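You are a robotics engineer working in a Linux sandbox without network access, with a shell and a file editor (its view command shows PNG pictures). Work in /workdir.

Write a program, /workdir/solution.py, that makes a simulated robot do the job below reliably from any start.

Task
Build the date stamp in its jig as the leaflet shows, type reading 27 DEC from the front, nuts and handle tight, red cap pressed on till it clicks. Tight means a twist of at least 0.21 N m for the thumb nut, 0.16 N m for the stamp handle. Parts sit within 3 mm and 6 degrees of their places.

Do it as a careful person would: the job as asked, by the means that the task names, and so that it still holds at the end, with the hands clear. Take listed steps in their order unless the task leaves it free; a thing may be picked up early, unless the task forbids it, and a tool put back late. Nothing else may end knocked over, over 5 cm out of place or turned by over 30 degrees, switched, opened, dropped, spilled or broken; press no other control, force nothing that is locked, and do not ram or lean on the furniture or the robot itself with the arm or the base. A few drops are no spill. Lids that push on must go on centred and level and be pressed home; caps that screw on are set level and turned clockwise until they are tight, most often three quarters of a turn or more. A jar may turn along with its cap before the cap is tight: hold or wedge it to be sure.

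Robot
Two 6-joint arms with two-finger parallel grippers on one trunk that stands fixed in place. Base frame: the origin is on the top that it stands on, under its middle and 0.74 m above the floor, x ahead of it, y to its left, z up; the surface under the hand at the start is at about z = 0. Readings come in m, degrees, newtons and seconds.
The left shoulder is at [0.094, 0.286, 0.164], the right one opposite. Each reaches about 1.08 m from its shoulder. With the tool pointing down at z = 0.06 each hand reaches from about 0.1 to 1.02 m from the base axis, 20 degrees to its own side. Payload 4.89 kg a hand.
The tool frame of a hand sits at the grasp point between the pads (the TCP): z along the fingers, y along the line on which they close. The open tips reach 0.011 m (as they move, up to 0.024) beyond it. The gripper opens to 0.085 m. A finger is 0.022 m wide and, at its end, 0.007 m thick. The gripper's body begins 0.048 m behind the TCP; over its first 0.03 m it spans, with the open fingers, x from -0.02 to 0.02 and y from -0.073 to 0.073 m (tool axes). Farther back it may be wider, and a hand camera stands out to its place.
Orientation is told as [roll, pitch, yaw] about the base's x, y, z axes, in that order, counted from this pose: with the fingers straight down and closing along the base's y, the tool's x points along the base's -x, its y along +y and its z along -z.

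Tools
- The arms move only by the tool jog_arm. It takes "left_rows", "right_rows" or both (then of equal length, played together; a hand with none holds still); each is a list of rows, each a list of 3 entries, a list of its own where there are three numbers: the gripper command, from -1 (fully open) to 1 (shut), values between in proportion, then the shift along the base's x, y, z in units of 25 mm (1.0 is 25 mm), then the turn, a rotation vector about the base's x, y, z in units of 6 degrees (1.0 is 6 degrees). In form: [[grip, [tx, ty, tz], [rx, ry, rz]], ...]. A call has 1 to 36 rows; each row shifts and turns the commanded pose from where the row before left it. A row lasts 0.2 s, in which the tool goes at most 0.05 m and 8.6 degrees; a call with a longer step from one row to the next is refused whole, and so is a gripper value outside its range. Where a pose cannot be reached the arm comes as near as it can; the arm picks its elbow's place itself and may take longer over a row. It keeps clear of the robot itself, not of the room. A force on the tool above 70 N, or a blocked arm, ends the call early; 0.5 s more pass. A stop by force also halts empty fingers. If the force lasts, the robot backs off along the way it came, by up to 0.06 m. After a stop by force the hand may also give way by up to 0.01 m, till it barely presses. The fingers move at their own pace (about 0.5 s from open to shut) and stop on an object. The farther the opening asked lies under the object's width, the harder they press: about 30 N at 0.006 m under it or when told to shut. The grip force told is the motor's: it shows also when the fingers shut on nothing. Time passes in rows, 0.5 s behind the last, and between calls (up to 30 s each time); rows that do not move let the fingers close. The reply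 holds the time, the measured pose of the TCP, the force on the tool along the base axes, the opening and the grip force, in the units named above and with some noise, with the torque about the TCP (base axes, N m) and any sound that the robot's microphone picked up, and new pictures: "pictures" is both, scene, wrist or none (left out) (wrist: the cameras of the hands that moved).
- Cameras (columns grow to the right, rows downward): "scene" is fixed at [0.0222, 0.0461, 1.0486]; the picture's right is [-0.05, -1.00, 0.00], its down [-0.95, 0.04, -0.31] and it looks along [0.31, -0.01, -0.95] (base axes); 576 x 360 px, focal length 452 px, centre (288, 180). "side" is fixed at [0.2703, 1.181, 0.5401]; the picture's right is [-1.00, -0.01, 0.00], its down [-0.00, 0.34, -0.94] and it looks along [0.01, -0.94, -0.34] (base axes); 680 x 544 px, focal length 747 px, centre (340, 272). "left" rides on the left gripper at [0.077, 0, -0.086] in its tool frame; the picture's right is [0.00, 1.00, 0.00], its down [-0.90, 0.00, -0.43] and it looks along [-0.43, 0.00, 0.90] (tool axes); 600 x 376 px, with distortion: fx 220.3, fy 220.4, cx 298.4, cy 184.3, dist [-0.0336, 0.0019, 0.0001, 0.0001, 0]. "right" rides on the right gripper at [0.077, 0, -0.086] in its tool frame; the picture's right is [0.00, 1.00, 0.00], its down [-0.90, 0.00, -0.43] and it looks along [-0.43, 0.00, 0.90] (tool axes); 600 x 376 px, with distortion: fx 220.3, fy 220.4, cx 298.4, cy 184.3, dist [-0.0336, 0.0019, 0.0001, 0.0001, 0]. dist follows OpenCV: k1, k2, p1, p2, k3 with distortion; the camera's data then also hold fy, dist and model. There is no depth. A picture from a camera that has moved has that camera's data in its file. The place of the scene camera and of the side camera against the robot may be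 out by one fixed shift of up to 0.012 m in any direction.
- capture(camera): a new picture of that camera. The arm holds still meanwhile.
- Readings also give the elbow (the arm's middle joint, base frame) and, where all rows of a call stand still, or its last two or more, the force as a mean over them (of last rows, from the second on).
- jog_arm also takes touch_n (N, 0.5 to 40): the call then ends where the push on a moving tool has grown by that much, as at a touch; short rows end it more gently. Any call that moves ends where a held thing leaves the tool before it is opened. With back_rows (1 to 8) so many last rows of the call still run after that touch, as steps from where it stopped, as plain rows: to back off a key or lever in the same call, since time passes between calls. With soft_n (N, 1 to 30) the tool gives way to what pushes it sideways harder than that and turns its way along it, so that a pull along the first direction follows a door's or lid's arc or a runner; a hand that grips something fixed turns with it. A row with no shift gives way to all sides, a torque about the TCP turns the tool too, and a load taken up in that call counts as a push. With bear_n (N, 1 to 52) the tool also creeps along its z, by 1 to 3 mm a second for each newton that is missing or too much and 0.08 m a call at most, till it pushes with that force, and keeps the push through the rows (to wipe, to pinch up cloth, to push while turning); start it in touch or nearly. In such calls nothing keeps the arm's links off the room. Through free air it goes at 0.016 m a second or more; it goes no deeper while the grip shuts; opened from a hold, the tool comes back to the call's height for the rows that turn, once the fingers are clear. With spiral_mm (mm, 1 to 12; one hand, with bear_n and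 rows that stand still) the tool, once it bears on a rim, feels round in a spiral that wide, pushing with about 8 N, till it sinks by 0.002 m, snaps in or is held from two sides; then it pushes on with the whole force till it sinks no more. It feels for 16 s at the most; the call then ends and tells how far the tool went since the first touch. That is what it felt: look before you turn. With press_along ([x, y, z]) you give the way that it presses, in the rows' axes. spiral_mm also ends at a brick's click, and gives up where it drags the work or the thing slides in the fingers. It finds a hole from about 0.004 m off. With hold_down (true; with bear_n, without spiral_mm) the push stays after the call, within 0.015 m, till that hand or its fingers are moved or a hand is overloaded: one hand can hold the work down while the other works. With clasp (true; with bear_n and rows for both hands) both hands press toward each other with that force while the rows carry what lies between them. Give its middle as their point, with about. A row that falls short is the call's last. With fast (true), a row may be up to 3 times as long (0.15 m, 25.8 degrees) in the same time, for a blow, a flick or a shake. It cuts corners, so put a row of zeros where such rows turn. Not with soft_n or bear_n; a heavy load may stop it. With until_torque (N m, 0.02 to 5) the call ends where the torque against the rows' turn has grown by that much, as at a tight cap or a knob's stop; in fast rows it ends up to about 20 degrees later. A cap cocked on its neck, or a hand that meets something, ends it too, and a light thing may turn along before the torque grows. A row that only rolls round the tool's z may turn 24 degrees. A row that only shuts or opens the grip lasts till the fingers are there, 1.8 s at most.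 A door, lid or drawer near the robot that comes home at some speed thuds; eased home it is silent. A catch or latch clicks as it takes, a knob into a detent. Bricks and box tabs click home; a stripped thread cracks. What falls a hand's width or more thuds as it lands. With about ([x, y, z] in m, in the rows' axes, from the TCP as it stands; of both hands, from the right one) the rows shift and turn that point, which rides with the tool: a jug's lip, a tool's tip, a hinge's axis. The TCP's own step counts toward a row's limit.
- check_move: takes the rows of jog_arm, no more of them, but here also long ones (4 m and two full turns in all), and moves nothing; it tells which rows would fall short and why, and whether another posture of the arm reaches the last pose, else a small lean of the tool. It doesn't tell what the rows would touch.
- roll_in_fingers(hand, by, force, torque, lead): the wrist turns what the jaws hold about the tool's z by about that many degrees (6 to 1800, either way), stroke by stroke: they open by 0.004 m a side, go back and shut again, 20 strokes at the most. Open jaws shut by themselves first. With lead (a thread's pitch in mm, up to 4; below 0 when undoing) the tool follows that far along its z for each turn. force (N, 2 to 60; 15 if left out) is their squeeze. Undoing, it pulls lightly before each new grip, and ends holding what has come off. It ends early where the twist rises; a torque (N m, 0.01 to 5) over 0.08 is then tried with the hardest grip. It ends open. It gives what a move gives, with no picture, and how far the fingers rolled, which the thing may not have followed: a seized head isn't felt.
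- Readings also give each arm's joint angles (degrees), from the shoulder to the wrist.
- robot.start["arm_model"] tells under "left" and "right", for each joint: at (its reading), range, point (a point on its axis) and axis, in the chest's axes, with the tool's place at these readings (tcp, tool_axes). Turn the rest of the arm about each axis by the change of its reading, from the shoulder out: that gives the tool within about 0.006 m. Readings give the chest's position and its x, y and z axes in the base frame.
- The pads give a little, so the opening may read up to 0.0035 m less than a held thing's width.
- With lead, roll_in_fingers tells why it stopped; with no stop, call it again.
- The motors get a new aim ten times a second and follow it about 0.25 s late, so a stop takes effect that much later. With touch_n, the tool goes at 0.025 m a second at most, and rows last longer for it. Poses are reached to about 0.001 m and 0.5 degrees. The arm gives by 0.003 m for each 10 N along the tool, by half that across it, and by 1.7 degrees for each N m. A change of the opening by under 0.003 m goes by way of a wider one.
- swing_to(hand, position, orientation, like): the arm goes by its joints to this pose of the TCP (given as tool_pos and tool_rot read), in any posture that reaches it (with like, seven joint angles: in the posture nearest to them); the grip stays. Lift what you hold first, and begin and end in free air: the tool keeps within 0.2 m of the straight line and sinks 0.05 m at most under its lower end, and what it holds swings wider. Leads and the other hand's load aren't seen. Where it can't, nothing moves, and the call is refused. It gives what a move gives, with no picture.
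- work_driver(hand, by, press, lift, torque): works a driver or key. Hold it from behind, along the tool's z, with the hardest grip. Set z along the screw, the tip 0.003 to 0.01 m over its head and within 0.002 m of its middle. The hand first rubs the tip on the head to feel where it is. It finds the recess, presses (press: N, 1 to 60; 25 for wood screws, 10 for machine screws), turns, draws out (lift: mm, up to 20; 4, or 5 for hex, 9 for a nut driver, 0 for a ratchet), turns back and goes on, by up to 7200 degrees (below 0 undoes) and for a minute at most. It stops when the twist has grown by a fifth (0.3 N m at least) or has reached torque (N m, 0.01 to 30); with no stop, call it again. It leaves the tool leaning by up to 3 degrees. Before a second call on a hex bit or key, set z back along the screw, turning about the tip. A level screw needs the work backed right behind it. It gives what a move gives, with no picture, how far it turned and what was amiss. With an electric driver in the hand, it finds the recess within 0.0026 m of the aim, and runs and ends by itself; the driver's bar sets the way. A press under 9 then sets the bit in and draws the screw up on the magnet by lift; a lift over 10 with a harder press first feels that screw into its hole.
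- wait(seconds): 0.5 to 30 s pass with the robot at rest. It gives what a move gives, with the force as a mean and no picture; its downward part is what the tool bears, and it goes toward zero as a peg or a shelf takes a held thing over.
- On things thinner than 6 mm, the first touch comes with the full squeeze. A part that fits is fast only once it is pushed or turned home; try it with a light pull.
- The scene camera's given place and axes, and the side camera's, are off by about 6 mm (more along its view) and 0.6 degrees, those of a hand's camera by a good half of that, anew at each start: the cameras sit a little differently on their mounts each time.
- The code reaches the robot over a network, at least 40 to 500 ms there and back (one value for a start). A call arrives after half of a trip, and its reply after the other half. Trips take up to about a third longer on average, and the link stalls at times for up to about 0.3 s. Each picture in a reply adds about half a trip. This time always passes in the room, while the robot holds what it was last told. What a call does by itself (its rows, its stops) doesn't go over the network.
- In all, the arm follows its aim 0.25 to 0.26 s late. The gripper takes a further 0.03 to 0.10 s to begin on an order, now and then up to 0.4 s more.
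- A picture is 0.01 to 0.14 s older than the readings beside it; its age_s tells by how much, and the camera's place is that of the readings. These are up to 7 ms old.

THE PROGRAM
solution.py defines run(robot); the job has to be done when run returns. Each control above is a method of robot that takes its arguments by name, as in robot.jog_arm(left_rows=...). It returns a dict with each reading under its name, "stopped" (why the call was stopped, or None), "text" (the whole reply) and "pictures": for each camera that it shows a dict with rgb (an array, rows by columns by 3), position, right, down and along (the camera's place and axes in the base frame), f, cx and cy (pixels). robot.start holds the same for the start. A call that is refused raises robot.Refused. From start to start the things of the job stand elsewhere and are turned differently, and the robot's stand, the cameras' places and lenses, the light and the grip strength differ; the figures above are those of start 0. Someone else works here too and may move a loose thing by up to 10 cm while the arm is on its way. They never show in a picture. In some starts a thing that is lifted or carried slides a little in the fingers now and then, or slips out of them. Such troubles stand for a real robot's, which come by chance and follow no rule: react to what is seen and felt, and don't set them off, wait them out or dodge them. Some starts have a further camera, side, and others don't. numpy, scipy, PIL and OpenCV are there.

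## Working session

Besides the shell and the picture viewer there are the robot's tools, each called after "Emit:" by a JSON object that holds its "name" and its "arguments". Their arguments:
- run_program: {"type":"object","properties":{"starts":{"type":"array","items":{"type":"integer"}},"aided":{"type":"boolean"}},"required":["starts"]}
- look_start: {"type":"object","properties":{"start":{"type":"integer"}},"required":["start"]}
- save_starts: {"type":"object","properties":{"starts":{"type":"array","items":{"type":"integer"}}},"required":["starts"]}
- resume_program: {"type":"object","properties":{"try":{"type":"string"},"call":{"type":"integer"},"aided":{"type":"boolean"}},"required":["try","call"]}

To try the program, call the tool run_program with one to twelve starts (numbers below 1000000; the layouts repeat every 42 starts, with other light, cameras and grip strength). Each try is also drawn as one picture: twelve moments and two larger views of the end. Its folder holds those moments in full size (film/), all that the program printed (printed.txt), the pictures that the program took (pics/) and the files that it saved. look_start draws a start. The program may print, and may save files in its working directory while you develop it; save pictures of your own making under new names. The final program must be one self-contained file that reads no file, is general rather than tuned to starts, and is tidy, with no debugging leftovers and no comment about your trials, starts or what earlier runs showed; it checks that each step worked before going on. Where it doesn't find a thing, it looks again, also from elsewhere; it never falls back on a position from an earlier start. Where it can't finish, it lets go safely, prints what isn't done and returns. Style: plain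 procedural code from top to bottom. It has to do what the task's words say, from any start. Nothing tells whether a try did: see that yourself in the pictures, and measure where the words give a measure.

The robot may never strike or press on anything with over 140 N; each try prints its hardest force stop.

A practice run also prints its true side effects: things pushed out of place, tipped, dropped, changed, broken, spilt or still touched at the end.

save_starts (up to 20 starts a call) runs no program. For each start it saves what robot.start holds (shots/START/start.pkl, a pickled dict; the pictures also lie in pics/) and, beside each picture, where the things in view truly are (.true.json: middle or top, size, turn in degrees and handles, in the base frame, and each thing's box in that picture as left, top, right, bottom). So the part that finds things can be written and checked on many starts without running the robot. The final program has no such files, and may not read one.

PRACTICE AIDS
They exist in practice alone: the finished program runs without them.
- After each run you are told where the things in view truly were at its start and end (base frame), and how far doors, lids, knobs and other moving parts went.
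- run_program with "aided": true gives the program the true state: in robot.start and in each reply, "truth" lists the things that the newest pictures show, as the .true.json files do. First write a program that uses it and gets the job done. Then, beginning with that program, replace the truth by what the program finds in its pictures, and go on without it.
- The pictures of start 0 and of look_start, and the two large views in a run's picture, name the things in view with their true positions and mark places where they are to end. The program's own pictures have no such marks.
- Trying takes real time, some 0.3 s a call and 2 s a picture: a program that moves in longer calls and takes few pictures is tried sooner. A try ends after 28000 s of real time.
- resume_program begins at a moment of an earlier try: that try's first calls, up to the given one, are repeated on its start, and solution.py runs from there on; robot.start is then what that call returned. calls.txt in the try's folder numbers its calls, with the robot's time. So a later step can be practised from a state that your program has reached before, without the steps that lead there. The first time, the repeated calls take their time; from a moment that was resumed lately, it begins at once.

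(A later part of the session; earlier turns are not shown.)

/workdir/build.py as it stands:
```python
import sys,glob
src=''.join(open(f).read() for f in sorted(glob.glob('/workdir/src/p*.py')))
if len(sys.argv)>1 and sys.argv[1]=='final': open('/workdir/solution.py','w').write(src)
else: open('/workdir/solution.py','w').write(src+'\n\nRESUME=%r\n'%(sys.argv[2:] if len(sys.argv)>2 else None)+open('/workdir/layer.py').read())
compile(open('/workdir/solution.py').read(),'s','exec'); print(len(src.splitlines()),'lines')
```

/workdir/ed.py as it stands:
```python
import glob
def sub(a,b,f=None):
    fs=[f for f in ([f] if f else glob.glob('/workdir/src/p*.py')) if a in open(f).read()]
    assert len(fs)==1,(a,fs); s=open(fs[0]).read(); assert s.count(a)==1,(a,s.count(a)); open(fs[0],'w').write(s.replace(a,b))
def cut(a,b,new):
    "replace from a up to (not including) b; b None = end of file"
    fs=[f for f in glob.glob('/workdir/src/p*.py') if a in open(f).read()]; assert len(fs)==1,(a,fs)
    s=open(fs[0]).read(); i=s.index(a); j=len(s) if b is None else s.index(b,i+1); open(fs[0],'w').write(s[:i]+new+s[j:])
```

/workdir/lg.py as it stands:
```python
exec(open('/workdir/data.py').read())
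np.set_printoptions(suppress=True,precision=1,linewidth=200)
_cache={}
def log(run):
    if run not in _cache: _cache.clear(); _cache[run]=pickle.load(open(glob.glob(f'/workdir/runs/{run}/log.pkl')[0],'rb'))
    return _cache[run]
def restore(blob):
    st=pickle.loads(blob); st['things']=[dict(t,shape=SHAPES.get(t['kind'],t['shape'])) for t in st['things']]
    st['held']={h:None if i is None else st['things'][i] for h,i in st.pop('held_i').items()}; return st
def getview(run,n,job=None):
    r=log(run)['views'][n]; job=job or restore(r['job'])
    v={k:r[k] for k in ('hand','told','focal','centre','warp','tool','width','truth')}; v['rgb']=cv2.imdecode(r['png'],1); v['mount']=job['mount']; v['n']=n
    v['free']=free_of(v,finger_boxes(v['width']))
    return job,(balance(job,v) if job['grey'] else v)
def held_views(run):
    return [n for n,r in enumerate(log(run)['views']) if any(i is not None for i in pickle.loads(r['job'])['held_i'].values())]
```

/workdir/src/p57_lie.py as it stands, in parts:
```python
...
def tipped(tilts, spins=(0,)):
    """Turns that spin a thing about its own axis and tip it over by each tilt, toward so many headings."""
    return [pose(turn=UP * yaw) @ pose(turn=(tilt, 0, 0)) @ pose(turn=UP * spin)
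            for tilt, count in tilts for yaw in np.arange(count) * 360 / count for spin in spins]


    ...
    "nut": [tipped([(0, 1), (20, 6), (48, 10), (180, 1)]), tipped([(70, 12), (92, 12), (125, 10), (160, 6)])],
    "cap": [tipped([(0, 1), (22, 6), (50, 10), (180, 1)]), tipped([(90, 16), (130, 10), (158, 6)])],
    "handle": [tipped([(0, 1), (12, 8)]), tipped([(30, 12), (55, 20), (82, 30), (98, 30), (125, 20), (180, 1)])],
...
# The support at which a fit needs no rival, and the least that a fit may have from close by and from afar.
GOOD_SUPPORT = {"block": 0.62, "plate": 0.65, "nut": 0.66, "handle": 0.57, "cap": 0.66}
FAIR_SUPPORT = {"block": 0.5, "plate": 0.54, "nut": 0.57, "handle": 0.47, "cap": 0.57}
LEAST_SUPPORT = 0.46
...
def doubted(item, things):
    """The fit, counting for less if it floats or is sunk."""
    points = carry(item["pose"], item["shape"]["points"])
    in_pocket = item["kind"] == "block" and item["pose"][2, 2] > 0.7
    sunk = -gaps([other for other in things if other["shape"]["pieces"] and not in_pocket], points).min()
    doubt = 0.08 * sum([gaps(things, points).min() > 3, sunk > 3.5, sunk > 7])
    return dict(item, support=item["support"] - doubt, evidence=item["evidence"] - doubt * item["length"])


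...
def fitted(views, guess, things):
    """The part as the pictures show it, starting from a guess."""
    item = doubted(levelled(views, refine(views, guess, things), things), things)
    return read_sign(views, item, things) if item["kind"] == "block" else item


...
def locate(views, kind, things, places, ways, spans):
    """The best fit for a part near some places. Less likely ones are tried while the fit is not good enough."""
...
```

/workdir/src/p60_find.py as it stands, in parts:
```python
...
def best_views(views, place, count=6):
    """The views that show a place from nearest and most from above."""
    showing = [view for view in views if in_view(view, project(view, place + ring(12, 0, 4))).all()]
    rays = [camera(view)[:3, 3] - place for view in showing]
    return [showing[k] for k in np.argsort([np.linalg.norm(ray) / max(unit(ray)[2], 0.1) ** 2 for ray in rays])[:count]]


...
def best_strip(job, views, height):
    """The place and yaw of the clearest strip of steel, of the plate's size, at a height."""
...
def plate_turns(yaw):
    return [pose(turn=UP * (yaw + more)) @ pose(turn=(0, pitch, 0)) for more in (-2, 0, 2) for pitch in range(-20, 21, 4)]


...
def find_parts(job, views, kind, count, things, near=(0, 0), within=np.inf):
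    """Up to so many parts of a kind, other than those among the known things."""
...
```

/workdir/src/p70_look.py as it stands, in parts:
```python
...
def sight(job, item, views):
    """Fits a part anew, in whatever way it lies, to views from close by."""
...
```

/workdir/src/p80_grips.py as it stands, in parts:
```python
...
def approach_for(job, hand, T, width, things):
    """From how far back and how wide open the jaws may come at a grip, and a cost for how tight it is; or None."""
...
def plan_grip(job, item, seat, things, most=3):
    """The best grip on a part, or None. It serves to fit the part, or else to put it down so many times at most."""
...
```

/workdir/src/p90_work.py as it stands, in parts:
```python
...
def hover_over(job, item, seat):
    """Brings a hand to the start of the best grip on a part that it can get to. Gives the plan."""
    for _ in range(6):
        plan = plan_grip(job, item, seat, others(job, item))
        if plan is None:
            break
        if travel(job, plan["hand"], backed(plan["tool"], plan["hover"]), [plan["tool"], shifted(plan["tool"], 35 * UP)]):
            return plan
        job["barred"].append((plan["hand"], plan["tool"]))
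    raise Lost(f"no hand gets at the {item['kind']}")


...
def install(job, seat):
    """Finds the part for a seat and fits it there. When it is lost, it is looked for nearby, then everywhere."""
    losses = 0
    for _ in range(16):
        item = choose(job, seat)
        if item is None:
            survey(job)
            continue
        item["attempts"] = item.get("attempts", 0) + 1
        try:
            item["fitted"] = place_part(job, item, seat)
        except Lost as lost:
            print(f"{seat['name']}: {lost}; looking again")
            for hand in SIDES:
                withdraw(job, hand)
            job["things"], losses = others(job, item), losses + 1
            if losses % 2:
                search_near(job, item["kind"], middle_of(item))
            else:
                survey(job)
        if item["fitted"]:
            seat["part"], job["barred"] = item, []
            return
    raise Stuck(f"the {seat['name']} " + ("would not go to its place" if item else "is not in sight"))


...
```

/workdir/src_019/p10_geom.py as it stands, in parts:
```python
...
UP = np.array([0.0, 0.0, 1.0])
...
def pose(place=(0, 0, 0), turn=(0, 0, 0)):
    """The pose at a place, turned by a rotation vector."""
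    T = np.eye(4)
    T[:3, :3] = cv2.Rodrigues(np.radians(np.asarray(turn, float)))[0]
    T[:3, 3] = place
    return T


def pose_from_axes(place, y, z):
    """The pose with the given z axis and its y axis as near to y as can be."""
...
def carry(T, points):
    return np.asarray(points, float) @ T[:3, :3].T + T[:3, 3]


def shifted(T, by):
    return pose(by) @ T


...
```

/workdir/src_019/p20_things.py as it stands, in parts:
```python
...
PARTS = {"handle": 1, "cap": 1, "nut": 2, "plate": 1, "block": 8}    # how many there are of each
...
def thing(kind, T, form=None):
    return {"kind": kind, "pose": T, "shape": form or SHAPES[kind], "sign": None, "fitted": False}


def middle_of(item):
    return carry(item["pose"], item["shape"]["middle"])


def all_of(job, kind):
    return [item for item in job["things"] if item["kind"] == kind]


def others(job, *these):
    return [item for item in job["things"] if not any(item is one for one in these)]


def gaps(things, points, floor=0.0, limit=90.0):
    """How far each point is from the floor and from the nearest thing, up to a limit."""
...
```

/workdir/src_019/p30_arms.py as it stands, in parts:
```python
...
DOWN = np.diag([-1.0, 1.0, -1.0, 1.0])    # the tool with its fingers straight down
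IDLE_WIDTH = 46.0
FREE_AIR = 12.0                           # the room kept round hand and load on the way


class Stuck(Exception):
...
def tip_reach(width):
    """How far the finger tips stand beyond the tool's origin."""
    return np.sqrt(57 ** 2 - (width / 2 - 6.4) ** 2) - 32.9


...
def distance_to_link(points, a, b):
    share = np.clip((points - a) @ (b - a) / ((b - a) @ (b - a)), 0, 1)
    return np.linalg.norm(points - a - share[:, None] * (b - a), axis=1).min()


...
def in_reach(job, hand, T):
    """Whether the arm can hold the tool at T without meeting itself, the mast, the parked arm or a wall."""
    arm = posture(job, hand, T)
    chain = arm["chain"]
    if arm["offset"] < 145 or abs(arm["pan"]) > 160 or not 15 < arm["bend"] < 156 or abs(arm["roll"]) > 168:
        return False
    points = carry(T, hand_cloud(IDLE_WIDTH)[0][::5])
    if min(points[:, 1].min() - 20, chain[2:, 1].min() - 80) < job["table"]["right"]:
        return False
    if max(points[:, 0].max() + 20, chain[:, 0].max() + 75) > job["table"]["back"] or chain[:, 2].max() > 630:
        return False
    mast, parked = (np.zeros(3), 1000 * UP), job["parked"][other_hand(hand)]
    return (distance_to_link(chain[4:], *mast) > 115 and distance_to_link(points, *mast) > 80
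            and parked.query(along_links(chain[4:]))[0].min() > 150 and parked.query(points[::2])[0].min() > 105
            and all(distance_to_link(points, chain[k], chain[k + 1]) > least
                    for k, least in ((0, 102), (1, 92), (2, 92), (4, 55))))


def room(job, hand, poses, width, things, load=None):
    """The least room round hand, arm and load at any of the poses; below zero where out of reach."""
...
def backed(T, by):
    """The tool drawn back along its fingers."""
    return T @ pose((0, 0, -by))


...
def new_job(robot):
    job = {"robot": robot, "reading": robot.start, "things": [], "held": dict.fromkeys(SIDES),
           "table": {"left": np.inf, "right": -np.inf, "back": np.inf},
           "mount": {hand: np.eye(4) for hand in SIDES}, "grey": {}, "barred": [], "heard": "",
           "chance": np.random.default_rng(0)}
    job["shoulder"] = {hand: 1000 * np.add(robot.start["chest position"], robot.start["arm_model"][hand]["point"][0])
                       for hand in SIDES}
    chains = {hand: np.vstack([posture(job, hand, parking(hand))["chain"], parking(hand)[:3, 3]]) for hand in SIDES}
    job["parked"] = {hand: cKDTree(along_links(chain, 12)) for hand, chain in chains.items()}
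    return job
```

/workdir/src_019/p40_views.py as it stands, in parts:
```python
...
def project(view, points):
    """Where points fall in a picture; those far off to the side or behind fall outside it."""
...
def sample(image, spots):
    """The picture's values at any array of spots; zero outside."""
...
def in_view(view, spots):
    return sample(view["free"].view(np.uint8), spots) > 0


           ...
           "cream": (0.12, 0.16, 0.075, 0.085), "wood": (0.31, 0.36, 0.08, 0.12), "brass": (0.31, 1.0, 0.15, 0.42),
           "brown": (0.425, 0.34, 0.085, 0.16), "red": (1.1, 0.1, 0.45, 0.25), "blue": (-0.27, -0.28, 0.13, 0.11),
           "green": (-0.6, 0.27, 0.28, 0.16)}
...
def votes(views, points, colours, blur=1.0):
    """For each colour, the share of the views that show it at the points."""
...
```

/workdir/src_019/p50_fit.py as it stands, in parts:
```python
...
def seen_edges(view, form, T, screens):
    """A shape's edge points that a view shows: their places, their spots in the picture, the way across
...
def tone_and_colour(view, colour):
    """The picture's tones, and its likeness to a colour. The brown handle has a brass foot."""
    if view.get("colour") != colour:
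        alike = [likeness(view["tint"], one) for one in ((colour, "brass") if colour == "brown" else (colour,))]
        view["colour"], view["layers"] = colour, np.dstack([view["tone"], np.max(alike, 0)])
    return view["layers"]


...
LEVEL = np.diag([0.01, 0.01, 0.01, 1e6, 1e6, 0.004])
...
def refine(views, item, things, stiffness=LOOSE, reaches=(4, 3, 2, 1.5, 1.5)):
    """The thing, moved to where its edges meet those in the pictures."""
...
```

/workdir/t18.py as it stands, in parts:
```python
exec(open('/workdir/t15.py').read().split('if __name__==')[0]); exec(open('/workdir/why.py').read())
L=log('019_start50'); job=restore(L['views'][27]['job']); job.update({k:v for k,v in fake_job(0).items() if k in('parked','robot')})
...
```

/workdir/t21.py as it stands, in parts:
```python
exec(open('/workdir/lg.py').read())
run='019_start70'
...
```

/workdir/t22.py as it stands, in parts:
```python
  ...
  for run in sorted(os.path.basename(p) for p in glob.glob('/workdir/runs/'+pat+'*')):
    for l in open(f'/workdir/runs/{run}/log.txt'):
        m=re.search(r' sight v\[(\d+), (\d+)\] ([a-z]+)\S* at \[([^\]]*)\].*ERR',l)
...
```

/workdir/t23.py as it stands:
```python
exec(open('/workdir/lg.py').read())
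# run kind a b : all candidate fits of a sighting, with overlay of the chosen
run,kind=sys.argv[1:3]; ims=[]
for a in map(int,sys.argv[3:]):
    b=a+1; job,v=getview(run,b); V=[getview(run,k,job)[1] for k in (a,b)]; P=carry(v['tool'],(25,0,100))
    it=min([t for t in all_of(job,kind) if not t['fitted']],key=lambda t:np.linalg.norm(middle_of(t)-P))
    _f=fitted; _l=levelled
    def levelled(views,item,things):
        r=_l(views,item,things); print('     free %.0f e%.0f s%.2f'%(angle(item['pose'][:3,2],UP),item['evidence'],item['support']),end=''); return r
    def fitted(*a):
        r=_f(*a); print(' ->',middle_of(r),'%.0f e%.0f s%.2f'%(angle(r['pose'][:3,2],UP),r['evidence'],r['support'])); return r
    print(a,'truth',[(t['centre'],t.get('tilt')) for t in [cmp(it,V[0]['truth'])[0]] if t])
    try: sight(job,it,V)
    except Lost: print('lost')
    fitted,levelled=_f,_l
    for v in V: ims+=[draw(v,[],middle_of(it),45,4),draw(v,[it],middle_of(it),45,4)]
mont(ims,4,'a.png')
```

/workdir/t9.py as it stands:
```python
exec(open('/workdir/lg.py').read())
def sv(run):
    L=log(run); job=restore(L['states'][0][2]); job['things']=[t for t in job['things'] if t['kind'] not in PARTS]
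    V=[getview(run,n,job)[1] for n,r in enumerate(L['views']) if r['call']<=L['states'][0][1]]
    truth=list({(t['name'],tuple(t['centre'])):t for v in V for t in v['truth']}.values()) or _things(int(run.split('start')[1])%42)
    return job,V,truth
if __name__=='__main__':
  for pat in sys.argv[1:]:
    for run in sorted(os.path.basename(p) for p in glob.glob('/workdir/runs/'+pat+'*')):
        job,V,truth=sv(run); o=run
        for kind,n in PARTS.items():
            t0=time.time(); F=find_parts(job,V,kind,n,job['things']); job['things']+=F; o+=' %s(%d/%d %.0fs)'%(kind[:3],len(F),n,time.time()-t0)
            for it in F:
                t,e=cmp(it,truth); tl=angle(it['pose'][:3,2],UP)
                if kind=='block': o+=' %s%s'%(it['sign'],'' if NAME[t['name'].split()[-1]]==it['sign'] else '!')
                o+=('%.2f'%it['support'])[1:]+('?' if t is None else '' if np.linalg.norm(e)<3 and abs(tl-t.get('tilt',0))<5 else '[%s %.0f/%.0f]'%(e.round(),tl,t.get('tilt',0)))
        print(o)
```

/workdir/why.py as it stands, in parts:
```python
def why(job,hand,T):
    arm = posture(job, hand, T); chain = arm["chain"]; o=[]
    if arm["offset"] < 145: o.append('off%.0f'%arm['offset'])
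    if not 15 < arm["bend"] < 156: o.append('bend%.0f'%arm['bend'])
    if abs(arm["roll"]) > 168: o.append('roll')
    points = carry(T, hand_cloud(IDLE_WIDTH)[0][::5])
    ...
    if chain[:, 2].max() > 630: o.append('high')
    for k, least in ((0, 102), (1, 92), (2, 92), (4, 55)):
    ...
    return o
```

View /workdir/v/a.png

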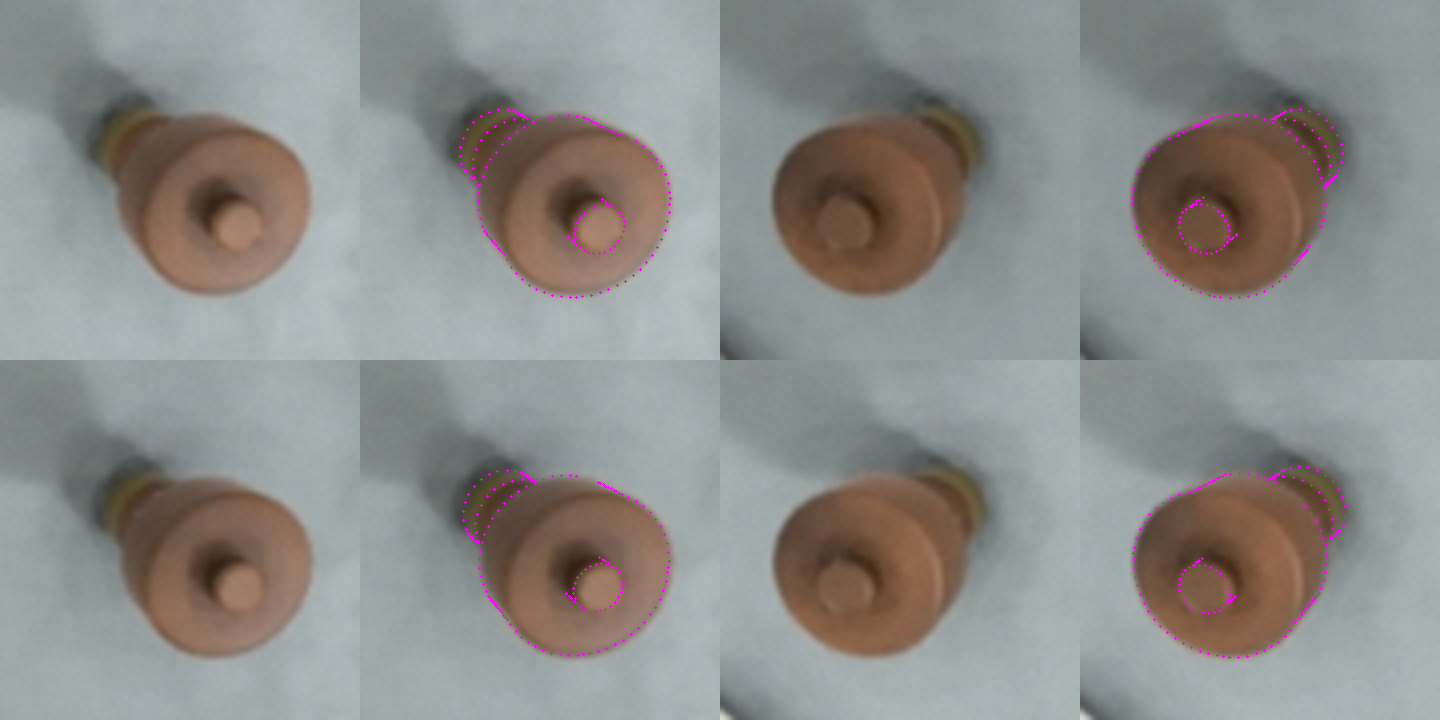

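```bash
cd /workdir && cat > t25.py <<'EOF'
exec(open('/workdir/lg.py').read())
import re
for run in sorted(os.path.basename(p) for p in glob.glob('/workdir/runs/0[12][7890]_*')):
    if not os.path.exists(f'/workdir/runs/{run}/log.txt'): continue
    ms=[m for l in open(f'/workdir/runs/{run}/log.txt') for m in [re.search(r' sight v\[(\d+), (\d+)\] handle at \[([^\]]*)\].*ERR',l)] if m]
    if not ms: continue
    m=ms[-1]; a,b=int(m[1]),int(m[2]); job,v=getview(run,b); V=[getview(run,k,job)[1] for k in (a,b)]; it=all_of(job,'handle')[0]; it=fitted(V,it,others(job,it)); o=[]
    for span in (1.3,2.6,4):
        t=[];lk=[]
        for v in V:
            _,s,ac,ln,ol=seen_edges(v,it['shape'],it['pose'],[]); t.append(sample(v['tint'],(s-span*ac)[ol])); lk.append(sample(tone_and_colour(v,'brown'),(s-span*ac)[ol])[:,3])
        t=np.vstack(t); o.append('%s %s L%.2f'%(np.percentile(t[:,0],(15,50,85)).round(2).tolist(),np.percentile(t[:,1],(15,50,85)).round(2).tolist(),np.concatenate(lk).mean()))
    print(run[4:],'%.2f'%it['support'],re.sub(r'(\.\d\d)\d+',r'\1',' | '.join(o)).replace('0.','.'))
EOF
python3 t25.py
```

```text
start0 0.62 [.33, .39, .42] [.26, .33, .47] L.68 | [.36, .4, .44] [.28, .34, .49] L.75 | [.37, .41, .45] [.29, .35, .45] L.78
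start1 0.67 [.35, .39, .42] [.29, .36, .47] L.74 | [.36, .4, .43] [.29, .34, .47] L.79 | [.37, .4, .44] [.3, .34, .41] L.83
start26 0.62 [.34, .39, .42] [.27, .36, .48] L.68 | [.36, .4, .43] [.27, .34, .52] L.73 | [.37, .4, .44] [.28, .35, .44] L.78
start3 0.63 [.35, .39, .42] [.27, .33, .46] L.71 | [.37, .4, .44] [.27, .34, .46] L.77 | [.38, .41, .44] [.27, .34, .39] L.82
start44 0.56 [.19, .31, .39] [.17, .25, .32] L.37 | [.26, .36, .41] [.22, .31, .35] L.58 | [.31, .38, .42] [.25, .32, .37] L.71
start46 0.58 [.21, .31, .4] [.16, .25, .33] L.38 | [.29, .37, .43] [.22, .31, .39] L.62 | [.33, .38, .44] [.26, .33, .42] L.73
start62 0.58 [.19, .32, .4] [.19, .25, .34] L.42 | [.26, .38, .41] [.24, .31, .36] L.65 | [.32, .39, .42] [.26, .34, .37] L.76
start75 0.59 [.34, .38, .42] [.27, .32, .42] L.70 | [.36, .4, .43] [.27, .33, .43] L.77 | [.37, .41, .44] [.26, .33, .4] L.79
start44 0.54 [.21, .31, .38] [.18, .25, .32] L.35 | [.29, .36, .41] [.23, .29, .36] L.57 | [.32, .37, .42] [.27, .31, .37] L.72
start50 0.62 [.35, .39, .43] [.27, .34, .48] L.69 | [.36, .4, .44] [.27, .34, .46] L.75 | [.37, .4, .44] [.27, .34, .42] L.81
start69 0.50 [.19, .27, .36] [.13, .21, .29] L.24 | [.26, .33, .37] [.18, .26, .33] L.38 | [.3, .35, .38] [.19, .27, .34] L.48
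start70 0.55 [.19, .3, .39] [.16, .24, .34] L.35 | [.27, .35, .42] [.2, .29, .37] L.55 | [.31, .37, .42] [.23, .32, .39] L.67
start71 0.54 [.32, .36, .41] [.24, .31, .45] L.55 | [.32, .38, .43] [.22, .31, .49] L.60 | [.31, .39, .43] [.2, .31, .43] L.62
start77 0.62 [.34, .4, .42] [.3, .36, .51] L.72 | [.37, .4, .44] [.3, .36, .53] L.78 | [.38, .41, .45] [.3, .37, .47] L.82
start80 0.51 [.19, .28, .37] [.13, .21, .3] L.26 | [.25, .33, .38] [.18, .25, .32] L.38 | [.28, .34, .38] [.19, .26, .34] L.47
start112 0.53 [.2, .32, .4] [.16, .23, .32] L.36 | [.28, .37, .41] [.23, .3, .35] L.61 | [.34, .39, .42] [.26, .32, .37] L.77
start115 0.64 [.34, .38, .41] [.26, .34, .46] L.69 | [.35, .39, .42] [.25, .34, .47] L.71 | [.35, .4, .43] [.25, .34, .4] L.72
start117 0.63 [.35, .39, .42] [.29, .35, .53] L.70 | [.37, .4, .44] [.3, .35, .56] L.78 | [.38, .41, .44] [.31, .36, .45] L.83
start121 0.61 [.22, .33, .39] [.21, .28, .36] L.44 | [.31, .38, .42] [.26, .35, .39] L.69 | [.35, .4, .43] [.3, .37, .41] L.82
start122 0.51 [.19, .3, .38] [.15, .22, .3] L.32 | [.27, .35, .4] [.21, .29, .33] L.52 | [.31, .37, .41] [.24, .3, .34] L.64
start86 0.52 [.18, .29, .38] [.15, .24, .31] L.31 | [.25, .35, .41] [.22, .28, .35] L.51 | [.31, .37, .41] [.26, .31, .37] L.65
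start92 0.60 [.33, .38, .41] [.25, .32, .45] L.64 | [.35, .39, .42] [.25, .32, .44] L.71 | [.36, .39, .43] [.27, .32, .39] L.76
start98 0.59 [.3, .37, .42] [.18, .32, .46] L.55 | [.3, .39, .43] [.17, .33, .48] L.59 | [.3, .4, .44] [.18, .34, .42] L.62
```

```bash
cd /workdir && python3 t22.py nut,cap,handle,plate 019 020 > v/o0.txt; cat v/o0.txt; cat > e1.py <<'EOF'
from ed import *
sub('''    """The picture's tones, and its likeness to a colour. The brown handle has a brass foot."""''','''    """The picture's tones, and its likeness to a colour, spread a little as colours fade toward an edge.
    The brown handle has a brass foot."""''')
sub('np.dstack([view["tone"], np.max(alike, 0)])','np.dstack([view["tone"], cv2.dilate(np.max(alike, 0), None)])')
sub('"brown": (0.425, 0.34, 0.085, 0.16)','"brown": (0.41, 0.33, 0.085, 0.15)')
EOF
python3 e1.py; (python3 t22.py nut,cap,handle,plate 019 020 > v/o1.txt & python3 t22.py block 020 > v/o2.txt; wait); cat v/o1.txt v/o2.txt
```

```text
019_start50 133 134 plate LOST
019_start70 231 232 cap None [ 1.7 -1.4  3. ] 61/20 s0.80
020_start112 118 119 cap None [ 0.  -1.9  2. ] 51/20 s0.72
020_start112 168 169 cap None [-1.3 -0.3 -1.2] 29/20 s0.68
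020_start112 184 185 cap None [-0.1 -1.7  2.7] 48/20 s0.78
020_start112 196 197 cap None [-0.6 -1.6  1.2] 44/20 s0.78
020_start112 218 219 cap None [-0.  -1.3  1.8] 47/20 s0.81
227 7 {'plate': [0.636, 0.655, 0.765], 'nut': [0.636, 0.712, 0.745], 'handle': [0.499, 0.504, 0.599], 'cap': [0.621, 0.654, 0.823]} 113s
019_start50 133 134 plate LOST
019_start70 231 232 cap None [ 1.6 -1.4  2.8] 61/20 s0.84
020_start112 118 119 cap None [ 0.3 -1.9  2.1] 50/20 s0.75
020_start112 151 152 cap None [ 0.3 -2.1  2.1] 50/20 s0.85
020_start112 168 169 cap None [-0.2 -1.9  1.7] 48/20 s0.70
020_start112 218 219 cap None [ 0.  -1.3  2. ] 48/20 s0.84
227 6 {'plate': [0.657, 0.682, 0.764], 'nut': [0.674, 0.713, 0.814], 'handle': [0.575, 0.58, 0.642], 'cap': [0.665, 0.711, 0.852]} 62s
57 0 {'block': [0.648, 0.668, 0.74]} 18s
```

```bash
cd /workdir && cat > t21.py <<'EOF'
exec(open('/workdir/lg.py').read()); exec(open('/workdir/why.py').read())
run='020_start112'; b=131
job,v=getview(run,b); V=[getview(run,n,job)[1] for n in (b-1,b)]; it=all_of(job,'cap')[0]; sight(job,it,V); things=others(job,it)
print(middle_of(it),it['pose'][:3,2],job['table'])
it['pose']=pose_from_axes(it['pose'][:3,3],(0,1,0),it['pose'][:3,2])
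for lean in (12,24,30,35,40,45,50,55,60):
    o='%2d '%lean
    for spin in range(-130,91,10):
        best='  .  '
        for slide,share in ((10,.1),(6,.1)):
          for flip in (0,180):
            tips=pose((0,0,6.5))@pose(turn=UP*spin)@pose(turn=(0,lean,0))@DOWN@pose((slide,0,share*4)); g=backed(tips,tip_reach(31.4))@pose(turn=UP*flip); T=it['pose']@g
            w=why(job,'right',T)
            if w:
                if best=='  .  ' or flip: best=(best if best[0] in 'rRuh*' else w[0][:5].ljust(5))
                continue
            r=room(job,'right',[T],31.4,things)
            if r<2.5: c='r%3.0f '%r
            elif room(job,'right',[shifted(T,15*UP),shifted(T,35*UP)],31.4,things)<2.5: c='up   '
            elif approach_for(job,'right',T,31.4,things) is None: c='h    '
            else: c='*****'
            if '*uhr'.find(c[0])<('*uhr'.find(best[0])%9): best=c
        o+=best+'|'
    print(o)
print('   '+'|'.join('%5d'%s for s in range(-130,91,10)))
EOF
python3 t21.py
```

```text
[ 170.6 -460.9   12.3] [ 0.  -0.4  0.9] {'left': 552.0, 'right': -664.0, 'back': np.float64(590.9542145230441)}
12 bend1|bend1|bend1|bend1|bend1|bend1|bend1|bend1|bend1|bend1|bend1|bend1|bend1|bend1|bend1|bend1|bend1|bend1|bend1|bend1|bend1|bend1|bend1|
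24 bend1|bend1|bend1|bend1|roll |roll |wall-|wall-|wall-|wall-|wall-|r  2 |L1:-0|L0:-0|bend1|bend1|bend1|bend1|bend1|bend1|bend1|off14|off12|
30 bend1|bend1|roll |roll |roll |roll |wall-|wall-|wall-|wall-|wall-|wall-|up   |r  2 |L0:-4|L0:-9|bend1|bend1|bend1|bend1|bend1|off14|off11|
35 bend1|bend1|roll |roll |roll |roll |roll |wall-|wall-|wall-|wall-|wall-|h    |r  1 |L0:-4|L0:-8|bend1|bend1|bend1|bend1|bend1|off14|off11|
40 bend1|wall-|roll |roll |roll |roll |roll |wall-|wall-|wall-|wall-|wall-|wall-|r  1 |L0:-3|L0:-7|L0:-1|bend1|bend1|bend1|bend1|bend1|off12|
45 bend1|roll |roll |roll |roll |roll |roll |wall-|wall-|wall-|wall-|wall-|wall-|h    |L0:-2|L0:-7|L0:-1|bend1|bend1|bend1|bend1|bend1|off13|
50 wall-|roll |roll |roll |roll |roll |roll |wall-|wall-|wall-|wall-|wall-|wall-|h    |L0:-1|L0:-6|L0:-1|L0:-1|bend1|bend1|bend1|bend1|off14|
55 wall-|roll |roll |roll |roll |roll |roll |roll |wall-|wall-|wall-|wall-|wall-|wall-|r -5 |L0:-5|L0:-9|L0:-1|bend1|bend1|bend1|bend1|bend1|
60 wall-|roll |roll |roll |roll |roll |roll |roll |wall-|wall-|wall-|wall-|wall-|wall-|r-20 |L0:-4|L0:-8|L0:-1|L0:-1|bend1|bend1|bend1|bend1|
    -130| -120| -110| -100|  -90|  -80|  -70|  -60|  -50|  -40|  -30|  -20|  -10|    0|   10|   20|   30|   40|   50|   60|   70|   80|   90
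```

```bash
cd /workdir && for r in runs/0[12][7890]_*; do [ -f $r/log.txt ] && python3 - $r <<'EOF'
import sys,re
t=open(sys.argv[1]+'/log.txt').read(); r=re.search(r"'right': (-\d+)",t); j=re.search(r"jig at \[ *([\d.]+) +(-?[\d.]+)",t)
print(round(int(r[1])-float(j[2])),end=' ')
EOF
done; cat > e1.py <<'EOF'
from ed import *
sub('''    if min(points[:, 1].min() - 20, chain[2:, 1].min() - 80) < job["table"]["right"]:''','''    if min(points[:, 1].min() - 20, chain[2:, 1].min() - 80) + job["leeway"] < job["table"]["right"]:''')
sub('''all(distance_to_link(points, chain[k], chain[k + 1]) > least
''','''all(distance_to_link(points, chain[k], chain[k + 1]) + job["leeway"] > least
''')
sub('''"barred": [], "heard": "",''','''"barred": [], "leeway": 0, "heard": "",''')
sub('''    for _ in range(6):
        plan = plan_grip(job, item, seat, others(job, item))
        if plan is None:
            break
''','''    for _ in range(8):
        plan = plan_grip(job, item, seat, others(job, item))
        if plan is None and job["leeway"] < MOST_LEEWAY:
            job["leeway"] += MOST_LEEWAY / 2
            continue
        if plan is None:
            break
''')
sub('''seat["part"], job["barred"] = item, []''','''seat["part"], job["barred"], job["leeway"] = item, [], 0''')
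sub('''FREE_AIR = 12.0                           # the room kept round hand and load on the way
''','''FREE_AIR = 12.0                           # the room kept round hand and load on the way
MOST_LEEWAY = 12.0                        # how much nearer to itself and the wall the arm may go for a part in a corner
''')
sub('''    "cap": [tipped([(0, 1), (22, 6), (50, 10), (180, 1)]), tipped([(90, 16), (130, 10), (158, 6)])],''','''    "cap": [tipped([(0, 1), (22, 8), (180, 1)]), tipped([(50, 10), (90, 16), (130, 10), (158, 6)])],''')
sub('''    """The fit, counting for less if it floats or is sunk."""''','''    """The fit, counting for less if it floats or is sunk, or is a cap that leans so far that it would topple."""''')
sub('''    doubt = 0.08 * sum([gaps(things, points).min() > 3, sunk > 3.5, sunk > 7])''','''    toppling = item["kind"] == "cap" and 0.2 < abs(item["pose"][2, 2]) < 0.8
    doubt = 0.08 * sum([gaps(things, points).min() > 3, sunk > 3.5, sunk > 7, toppling])''')
sub('''GOOD_SUPPORT = {"block": 0.62, "plate": 0.65, "nut": 0.66, "handle": 0.57, "cap": 0.66}
FAIR_SUPPORT = {"block": 0.5, "plate": 0.54, "nut": 0.57, "handle": 0.47, "cap": 0.57}''','''GOOD_SUPPORT = {"block": 0.64, "plate": 0.66, "nut": 0.7, "handle": 0.6, "cap": 0.74}
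FAIR_SUPPORT = {"block": 0.52, "plate": 0.55, "nut": 0.58, "handle": 0.5, "cap": 0.58}''')
sub("""st['held']={h:None if i is None else st['things'][i] for h,i in st.pop('held_i').items()}; return st""","""st['held']={h:None if i is None else st['things'][i] for h,i in st.pop('held_i').items()}; st.setdefault('leeway',0); return st""",'/workdir/lg.py')
EOF
python3 e1.py; (python3 t22.py nut,cap,handle,plate 018 019 020 > v/o1.txt & python3 t9.py 020 019_start77 019_start69 > v/o2.txt; wait); cat v/o1.txt v/o2.txt; python3 build.py dev 020_start112 671
```

```text
-625 -613 -625 -625 -621 -621 -619 -608 -629 -617 -617 -615 -621 -613 -608 -621 -621 -617 -617 -615 -608 -623 -621 -617 -619 -617 -621 -625 018_start62 69 70 nut None [-0.   1.2 -0.3] 0/11 s0.79
018_start79 67 68 plate None [ 1.3 -0.1  2.4] 12/9 s0.72
019_start50 133 134 plate LOST
019_start70 231 232 cap None [ 0.   0.2 -0.2] 14/20 s0.74
020_start112 118 119 cap None [ 3.1 -3.   7.8] 66/20 s0.74
020_start112 168 169 cap None [ 3.5 -3.7  8.6] 76/20 s0.71
283 6 {'plate': [0.657, 0.694, 0.764], 'nut': [0.674, 0.718, 0.815], 'handle': [0.575, 0.583, 0.645], 'cap': [0.665, 0.713, 0.855]} 104s
020_start112 han(1/1 1s).66 cap(1/1 2s).87[[-0. -1. -0.] 26/20] nut(2/2 1s).80.73 pla(1/1 10s).59 blo(8/8 4s) 5.84 D.81 N.81 E.79 7.79 2.77 1.73 C.68
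020_start115 han(1/1 1s).65 cap(1/1 2s).95 nut(2/2 2s).83.83 pla(1/1 3s).75 blo(8/8 5s) 5.83 E.82 N.81 D.81 C.80 1.79 7.78 2.73
020_start117 han(1/1 1s).64 cap(1/1 2s).95 nut(2/2 1s).82.79 pla(1/1 3s).77 blo(8/8 4s) 5.87 1.85 E.84 C.82 D.80 N.78 7.78 2.71
020_start121 han(1/1 3s).68 cap(1/1 2s).84 nut(2/2 1s).81.76 pla(1/1 13s).66 blo(7/8 8s) 5.83 N.82 2.81 D.81 E.79 C.77 7.70
020_start122 han(1/1 1s).68 cap(1/1 2s).81 nut(2/2 1s).77.75 pla(1/1 2s).72 blo(8/8 6s) 5.84 E.84 7.81 D.81 N.81 1.76 C.71 2.70
020_start86 han(1/1 1s).66 cap(1/1 2s).91 nut(2/2 1s).76.72 pla(1/1 2s).71 blo(8/8 5s) 5.83 E.82 D.79 N.79 1.75 2.74 7.72 C.69
020_start92 han(1/1 2s).63 cap(1/1 2s).85 nut(2/2 1s).83.77 pla(1/1 3s).77 blo(8/8 9s) E.85 5.84 1.84 N.82 D.79 C.78 7.73 2.72
020_start98 han(1/1 1s).71 cap(1/1 2s).95 nut(2/2 1s).84.77 pla(1/1 2s).74 blo(8/8 4s) E.84 1.84 5.80 C.78 N.78 D.73 2.73 7.71
019_start77 han(1/1 1s).67 cap(1/1 2s).90[[-0. -1. -1.] 24/19] nut(2/2 1s).81.75 pla(1/1 11s).56[[-138.  119.   48.] 12/0] blo(8/8 7s) E.84 1.82 C.81 N.81 D.78 5.78 7.73 E!.67
019_start69 han(1/1 1s).66 cap(1/1 2s).96 nut(2/2 1s).82.80 pla(1/1 3s).67 blo(8/8 4s) 5.83 N.80 D.80 E.78 2.75 1.73 C.73 7.70
1854 lines
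```

```bash
cd /workdir && python3 t23.py 020_start112 cap 118 168 | cut -c1-120; cat > t24.py <<'EOF'
exec(open('/workdir/t9.py').read().split("if __name__")[0])
for run in ['019_start77','020_start112','020_start121','019_start69','019_start70','018_start62']:
    job,V,truth=sv(run); print(run)
    for kind in ('handle','cap','nut'): job['things']+=find_parts(job,V,kind,PARTS[kind],job['things'])
    for height in (8, 18, 30, 44, 62):
        place, yaw = best_strip(job, V, height); W=best_views(V, place) or V
        f=locate(W, "plate", job['things'], [place + 2.5 * UP],[plate_turns(yaw)], (5, 5, 7))
        face=carry(f['pose'],[(x,y,8) for x in range(-72,73,6) for y in(-6,0,6) if abs(x)>10])
        print('  ',height,cmp(f,truth)[1].round(),'%.2f steel %.2f'%(f['support'],votes(W,face,['steel'])[0].mean()))
EOF
python3 t24.py
```

```text
118 truth [([0.17, -0.461, 0.012], 20)]
     free 14 e37 s0.72 -> [ 170.4 -461.    11. ] 14 e37 s0.72
     free 18 e36 s0.71 -> [ 170.4 -460.9   11.8] 18 e36 s0.71
     free 14 e37 s0.72 -> [ 170.3 -461.    11.1] 14 e37 s0.72
     free 50 e41 s0.75 -> [ 170.3 -462.9   14.1] 50 e32 s0.67
     free 72 e46 s0.81 -> [ 172.5 -463.8   16.6] 72 e38 s0.73
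     free 19 e37 s0.71 -> [ 170.4 -460.9   11.9] 19 e37 s0.71
     free 23 e39 s0.74 -> [ 168.8 -460.8   10.5] 23 e31 s0.66
     free 19 e36 s0.70 -> [ 170.5 -460.9   11.9] 19 e36 s0.70
     free 16 e35 s0.70 -> [ 170.3 -461.    11.4] 16 e35 s0.70
     free 26 e38 s0.71 -> [ 170.3 -460.3   13.5] 26 e38 s0.71
     free 23 e38 s0.71 -> [ 169.5 -460.2   12.2] 23 e29 s0.63
     free 52 e41 s0.75 -> [ 170.4 -463.1   14.6] 52 e32 s0.67
     free 32 e38 s0.72 -> [ 170.5 -461.2   11.6] 32 e38 s0.72
     free 50 e40 s0.74 -> [ 170.3 -462.8   13.6] 50 e32 s0.66
     free 42 e39 s0.72 -> [ 171.2 -461.2   11.5] 42 e21 s0.56
     free 66 e48 s0.82 -> [ 173.1 -464.    19.8] 66 e40 s0.74
     free 53 e41 s0.75 -> [ 170.5 -463.2   14.9] 53 e33 s0.67
     free 18 e-29 s0.21 -> [ 194.4 -489.2  108.4] 18 e-41 s0.13
     free 21 e-27 s0.22 -> [ 196.  -488.8  110.4] 21 e-39 s0.14
     free 88 e-11 s0.33 -> [ 202.3 -486.7  121.5] 88 e-25 s0.25
     free 84 e-16 s0.31 -> [ 200.5 -482.3  117.7] 84 e-30 s0.23
     free 27 e-22 s0.25 -> [ 173.5 -425.7  106.6] 27 e-35 s0.17
     free 26 e-22 s0.26 -> [ 172.8 -424.9  108.2] 26 e-34 s0.18
     free 85 e-9 s0.33 -> [ 169.9 -425.6  108. ] 85 e-20 s0.25
     free 72 e-5 s0.35 -> [ 170.8 -426.8  103.2] 72 e-27 s0.19
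168 truth [([0.17, -0.461, 0.012], 20)]
     free 27 e34 s0.68 -> [ 170.2 -461.2   12.2] 27 e34 s0.68
     free 27 e34 s0.68 -> [ 170.2 -460.4   13.1] 27 e34 s0.68
     free 17 e33 s0.68 -> [ 170.3 -461.    11.2] 17 e33 s0.68
     free 74 e44 s0.79 -> [ 173.5 -464.8   21.7] 74 e28 s0.63
     free 48 e35 s0.70 -> [ 169.8 -462.9   13.7] 48 e27 s0.62
     free 18 e33 s0.67 -> [ 170.1 -460.9   11.5] 18 e33 s0.67
     free 16 e33 s0.68 -> [ 170.1 -461.    11.1] 16 e33 s0.68
     free 17 e31 s0.67 -> [ 170.1 -461.    11.2] 17 e31 s0.67
     free 15 e33 s0.68 -> [ 170.1 -461.    10.9] 15 e33 s0.68
     free 26 e33 s0.68 -> [ 170.1 -460.4   13.4] 26 e33 s0.68
     free 24 e34 s0.68 -> [ 169.4 -460.1   12. ] 24 e25 s0.60
     free 76 e44 s0.79 -> [ 173.5 -464.7   20.6] 76 e36 s0.71
     free 48 e35 s0.70 -> [ 169.9 -463.    13.8] 48 e27 s0.62
     free 75 e44 s0.79 -> [ 173.3 -465.    20.6] 75 e35 s0.71
     free 49 e36 s0.71 -> [ 169.8 -463.    13.8] 49 e27 s0.63
     free 74 e44 s0.79 -> [ 173.7 -464.8   21.5] 74 e28 s0.63
     free 69 e43 s0.77 -> [ 174.2 -464.8   24. ] 69 e26 s0.61
     free 27 e-26 s0.21 -> [ 200.4 -491.5  122.4] 27 e-38 s0.13
     free 22 e-23 s0.24 -> [ 201.4 -481.4  115.6] 22 e-35 s0.16
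     free 83 e-8 s0.34 -> [ 205.5 -484.   129.9] 83 e-22 s0.26
     free 86 e-9 s0.32 -> [ 203.8 -486.2  123.1] 86 e-19 s0.24
     free 43 e-20 s0.26 -> [ 165.2 -431.7  106.3] 43 e-45 s0.10
     free 30 e-26 s0.23 -> [ 164.7 -431.1  107.5] 30 e-38 s0.15
     free 89 e-13 s0.29 -> [ 167.3 -428.2  106.1] 89 e-24 s0.21
     free 89 e-20 s0.25 -> [ 169.8 -441.8  110.5] 89 e-31 s0.17
019_start77
   8 [-0. -0. -0.] 0.55 steel 0.19
   18 [-0. -0. -0.] 0.55 steel 0.19
   30 [-0. -0. -0.] 0.55 steel 0.34
   44 [-363. -478.   29.] 0.35 steel 0.74
   62 [-138.  119.   48.] 0.56 steel 0.45
020_start112
   8 [-0. -0. -0.] 0.56 steel 0.21
   18 [-0. -1. -0.] 0.58 steel 0.24
   30 [-1. -0. -0.] 0.59 steel 0.35
   44 [-0. -3. 16.] 0.38 steel 0.36
   62 [-74. -26.  41.] 0.56 steel 0.45
020_start121
   8 [-0. -0. -0.] 0.66 steel 0.64
   18 [-0. -0. -0.] 0.66 steel 0.64
   30 [-0. -0. -0.] 0.66 steel 0.64
   44 [-0. -0. -0.] 0.66 steel 0.63
   62 [ 90. 306.  46.] 0.58 steel 0.53
019_start69
   8 [ 1. -1. -0.] 0.67 steel 0.72
   18 [ 1. -1. -0.] 0.67 steel 0.72
   30 [ 1. -1. -0.] 0.67 steel 0.72
   44 [ 1. -1. -0.] 0.67 steel 0.72
   62 [115. 212.  49.] 0.58 steel 0.59
019_start70
   8 [ 0. -0. -0.] 0.62 steel 0.21
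   18 [ 0.  0. -0.] 0.64 steel 0.33
   30 [ 0.  0. -0.] 0.64 steel 0.33
   44 [ 1. -5. 25.] 0.34 steel 0.39
   62 [-75. -47.  46.] 0.60 steel 0.49
018_start62
   8 [-1. -1.  1.] 0.67 steel 0.65
   18 [-1. -1.  1.] 0.67 steel 0.65
   30 [-1. -1.  1.] 0.67 steel 0.65
   44 [-8. 28. 40.] 0.30 steel 0.45
   62 [-100.  288.   42.] 0.59 steel 0.51
```

View /workdir/v/a.png

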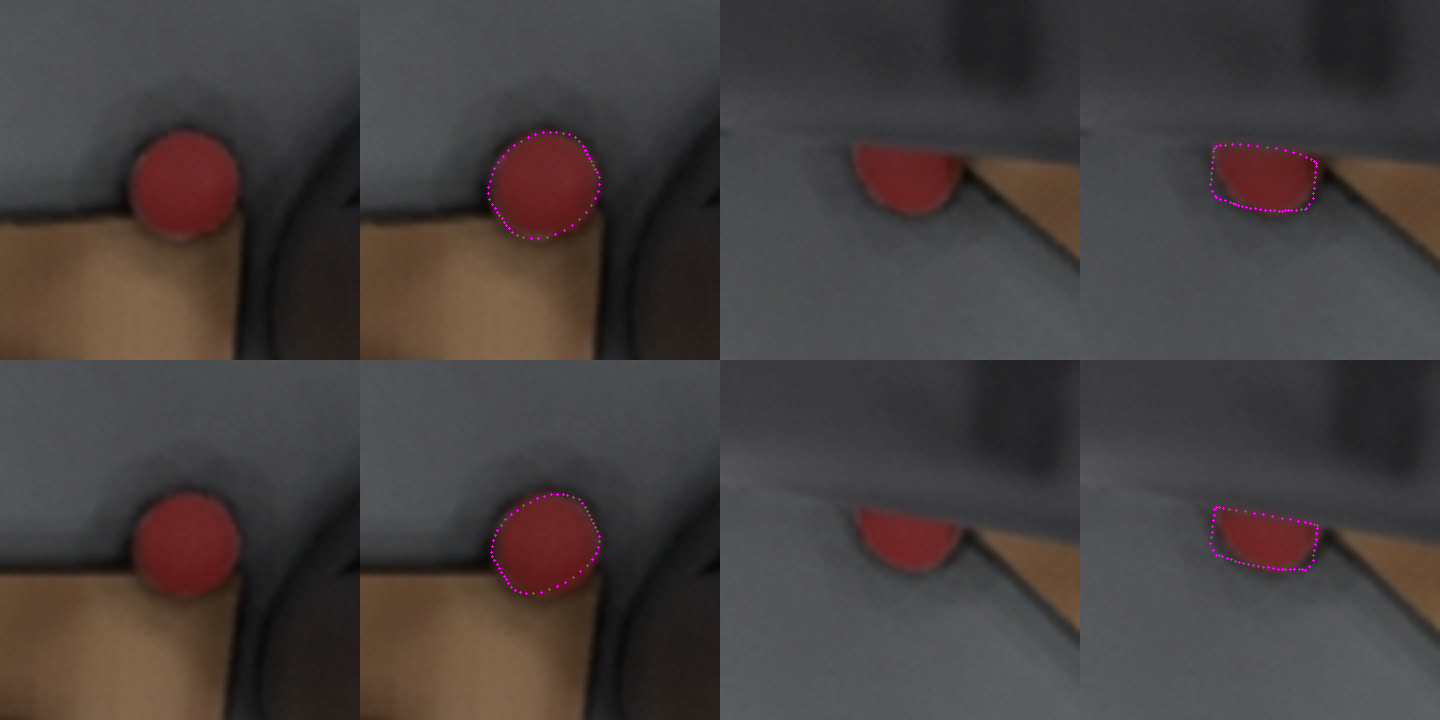

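```bash
cd /workdir && cat > t26.py <<'EOF'
exec(open('/workdir/lg.py').read())
import re
for run in sorted(os.path.basename(p) for p in glob.glob('/workdir/runs/0[12][890]_*')):
    t=open(f'/workdir/runs/{run}/log.txt').read()
    if '==== step top plate' not in t: continue
    seg=t.split('==== step top plate')[1].split('==== step')[0]; ms=re.findall(r'sits_right v\[(\d+), (\d+)\] (\w+)',seg); o=run[4:]
    for (a,b,r),name in ((ms[0],'phantom'),(ms[-1],'true')):
        job,v=getview(run,int(b)); V=[getview(run,int(k),job)[1] for k in (a,b)]; things=[x for x in job['things'] if x['kind']!='plate']
        it=thing('plate',all_of(job,'frame')[0]['pose']@pose((0,0,54)))
        f=max((refine(V,it,things,LEVEL,rs) for rs in ((2, 1.5, 1.5), (6, 4, 3, 2, 1.5))),key=lambda f:f['evidence'])
        face=carry(f['pose'],[(x,y,8) for x in range(-72,73,3) for y in(-7,-3,0,3,7) if abs(x)>12])
        tn=np.vstack([sample(v['tint'],s[in_view(v,s)]) for v in V for s in [project(v,face)]]); to=[np.abs(np.diff(sample(v['tone'],s[in_view(v,s)])[:,0])).mean() for v in V for s in [project(v,face)]]
        o+=' | %s %.2f steel %.2f tint %s rough %.1f'%(name,f['support'],votes(V,face,['steel'])[0].mean(),np.median(tn,0).astype(float).round(3).tolist(),np.mean(to))
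    m=re.search(r' sight v\[(\d+), (\d+)\] plate',seg); job,v=getview(run,int(m[2])); V=[getview(run,int(k),job)[1] for k in m.groups()]; f=all_of(job,'plate')[0]
    face=carry(f['pose'],[(x,y,8) for x in range(-72,73,3) for y in(-7,-3,0,3,7) if abs(x)>12]); tn=np.vstack([sample(v['tint'],s[in_view(v,s)]) for v in V for s in [project(v,face)]])
    print(o,'| loose',np.median(tn,0).astype(float).round(3).tolist(),'%.1f'%np.mean([np.abs(np.diff(sample(v['tone'],s[in_view(v,s)])[:,0])).mean() for v in V for s in [project(v,face)]]))
EOF
python3 t26.py
```

```text
Traceback (most recent call last):
  File "/workdir/t26.py", line 4, in <module>
    t=open(f'/workdir/runs/{run}/log.txt').read()
      ~~~~^^^^^^^^^^^^^^^^^^^^^^^^^^^^^^^^
FileNotFoundError: [Errno 2] No such file or directory: '/workdir/runs/010_start26/log.txt'
```

```bash
cd /workdir && sed -i "s#glob.glob('/workdir/runs/0\[12\]\[890\]_\*')#glob.glob('/workdir/runs/01[89]_*')+glob.glob('/workdir/runs/02*')#" t26.py && python3 t26.py
```

```text
start44 | phantom 0.51 steel 0.13 tint [0.082, 0.091] rough 21.4 | true 0.77 steel 0.49 tint [0.025, -0.035] rough 1.8 | loose [0.021, -0.02] 0.9
start46 | phantom 0.52 steel 0.12 tint [0.08, 0.111] rough 23.8 | true 0.77 steel 0.59 tint [0.026, -0.023] rough 2.4 | loose [0.026, -0.017] 0.9
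start62 | phantom 0.51 steel 0.11 tint [0.088, 0.113] rough 22.6 | true 0.79 steel 0.51 tint [0.033, -0.012] rough 1.6 | loose [0.025, -0.011] 2.3Traceback (most recent call last):
  File "/workdir/t26.py", line 14, in <module>
    m=re.search(r' sight v\[(\d+), (\d+)\] plate',seg); job,v=getview(run,int(m[2])); V=[getview(run,int(k),job)[1] for k in m.groups()]; f=all_of(job,'plate')[0]
                                                                              ~^^^
TypeError: 'NoneType' object is not subscriptable
```

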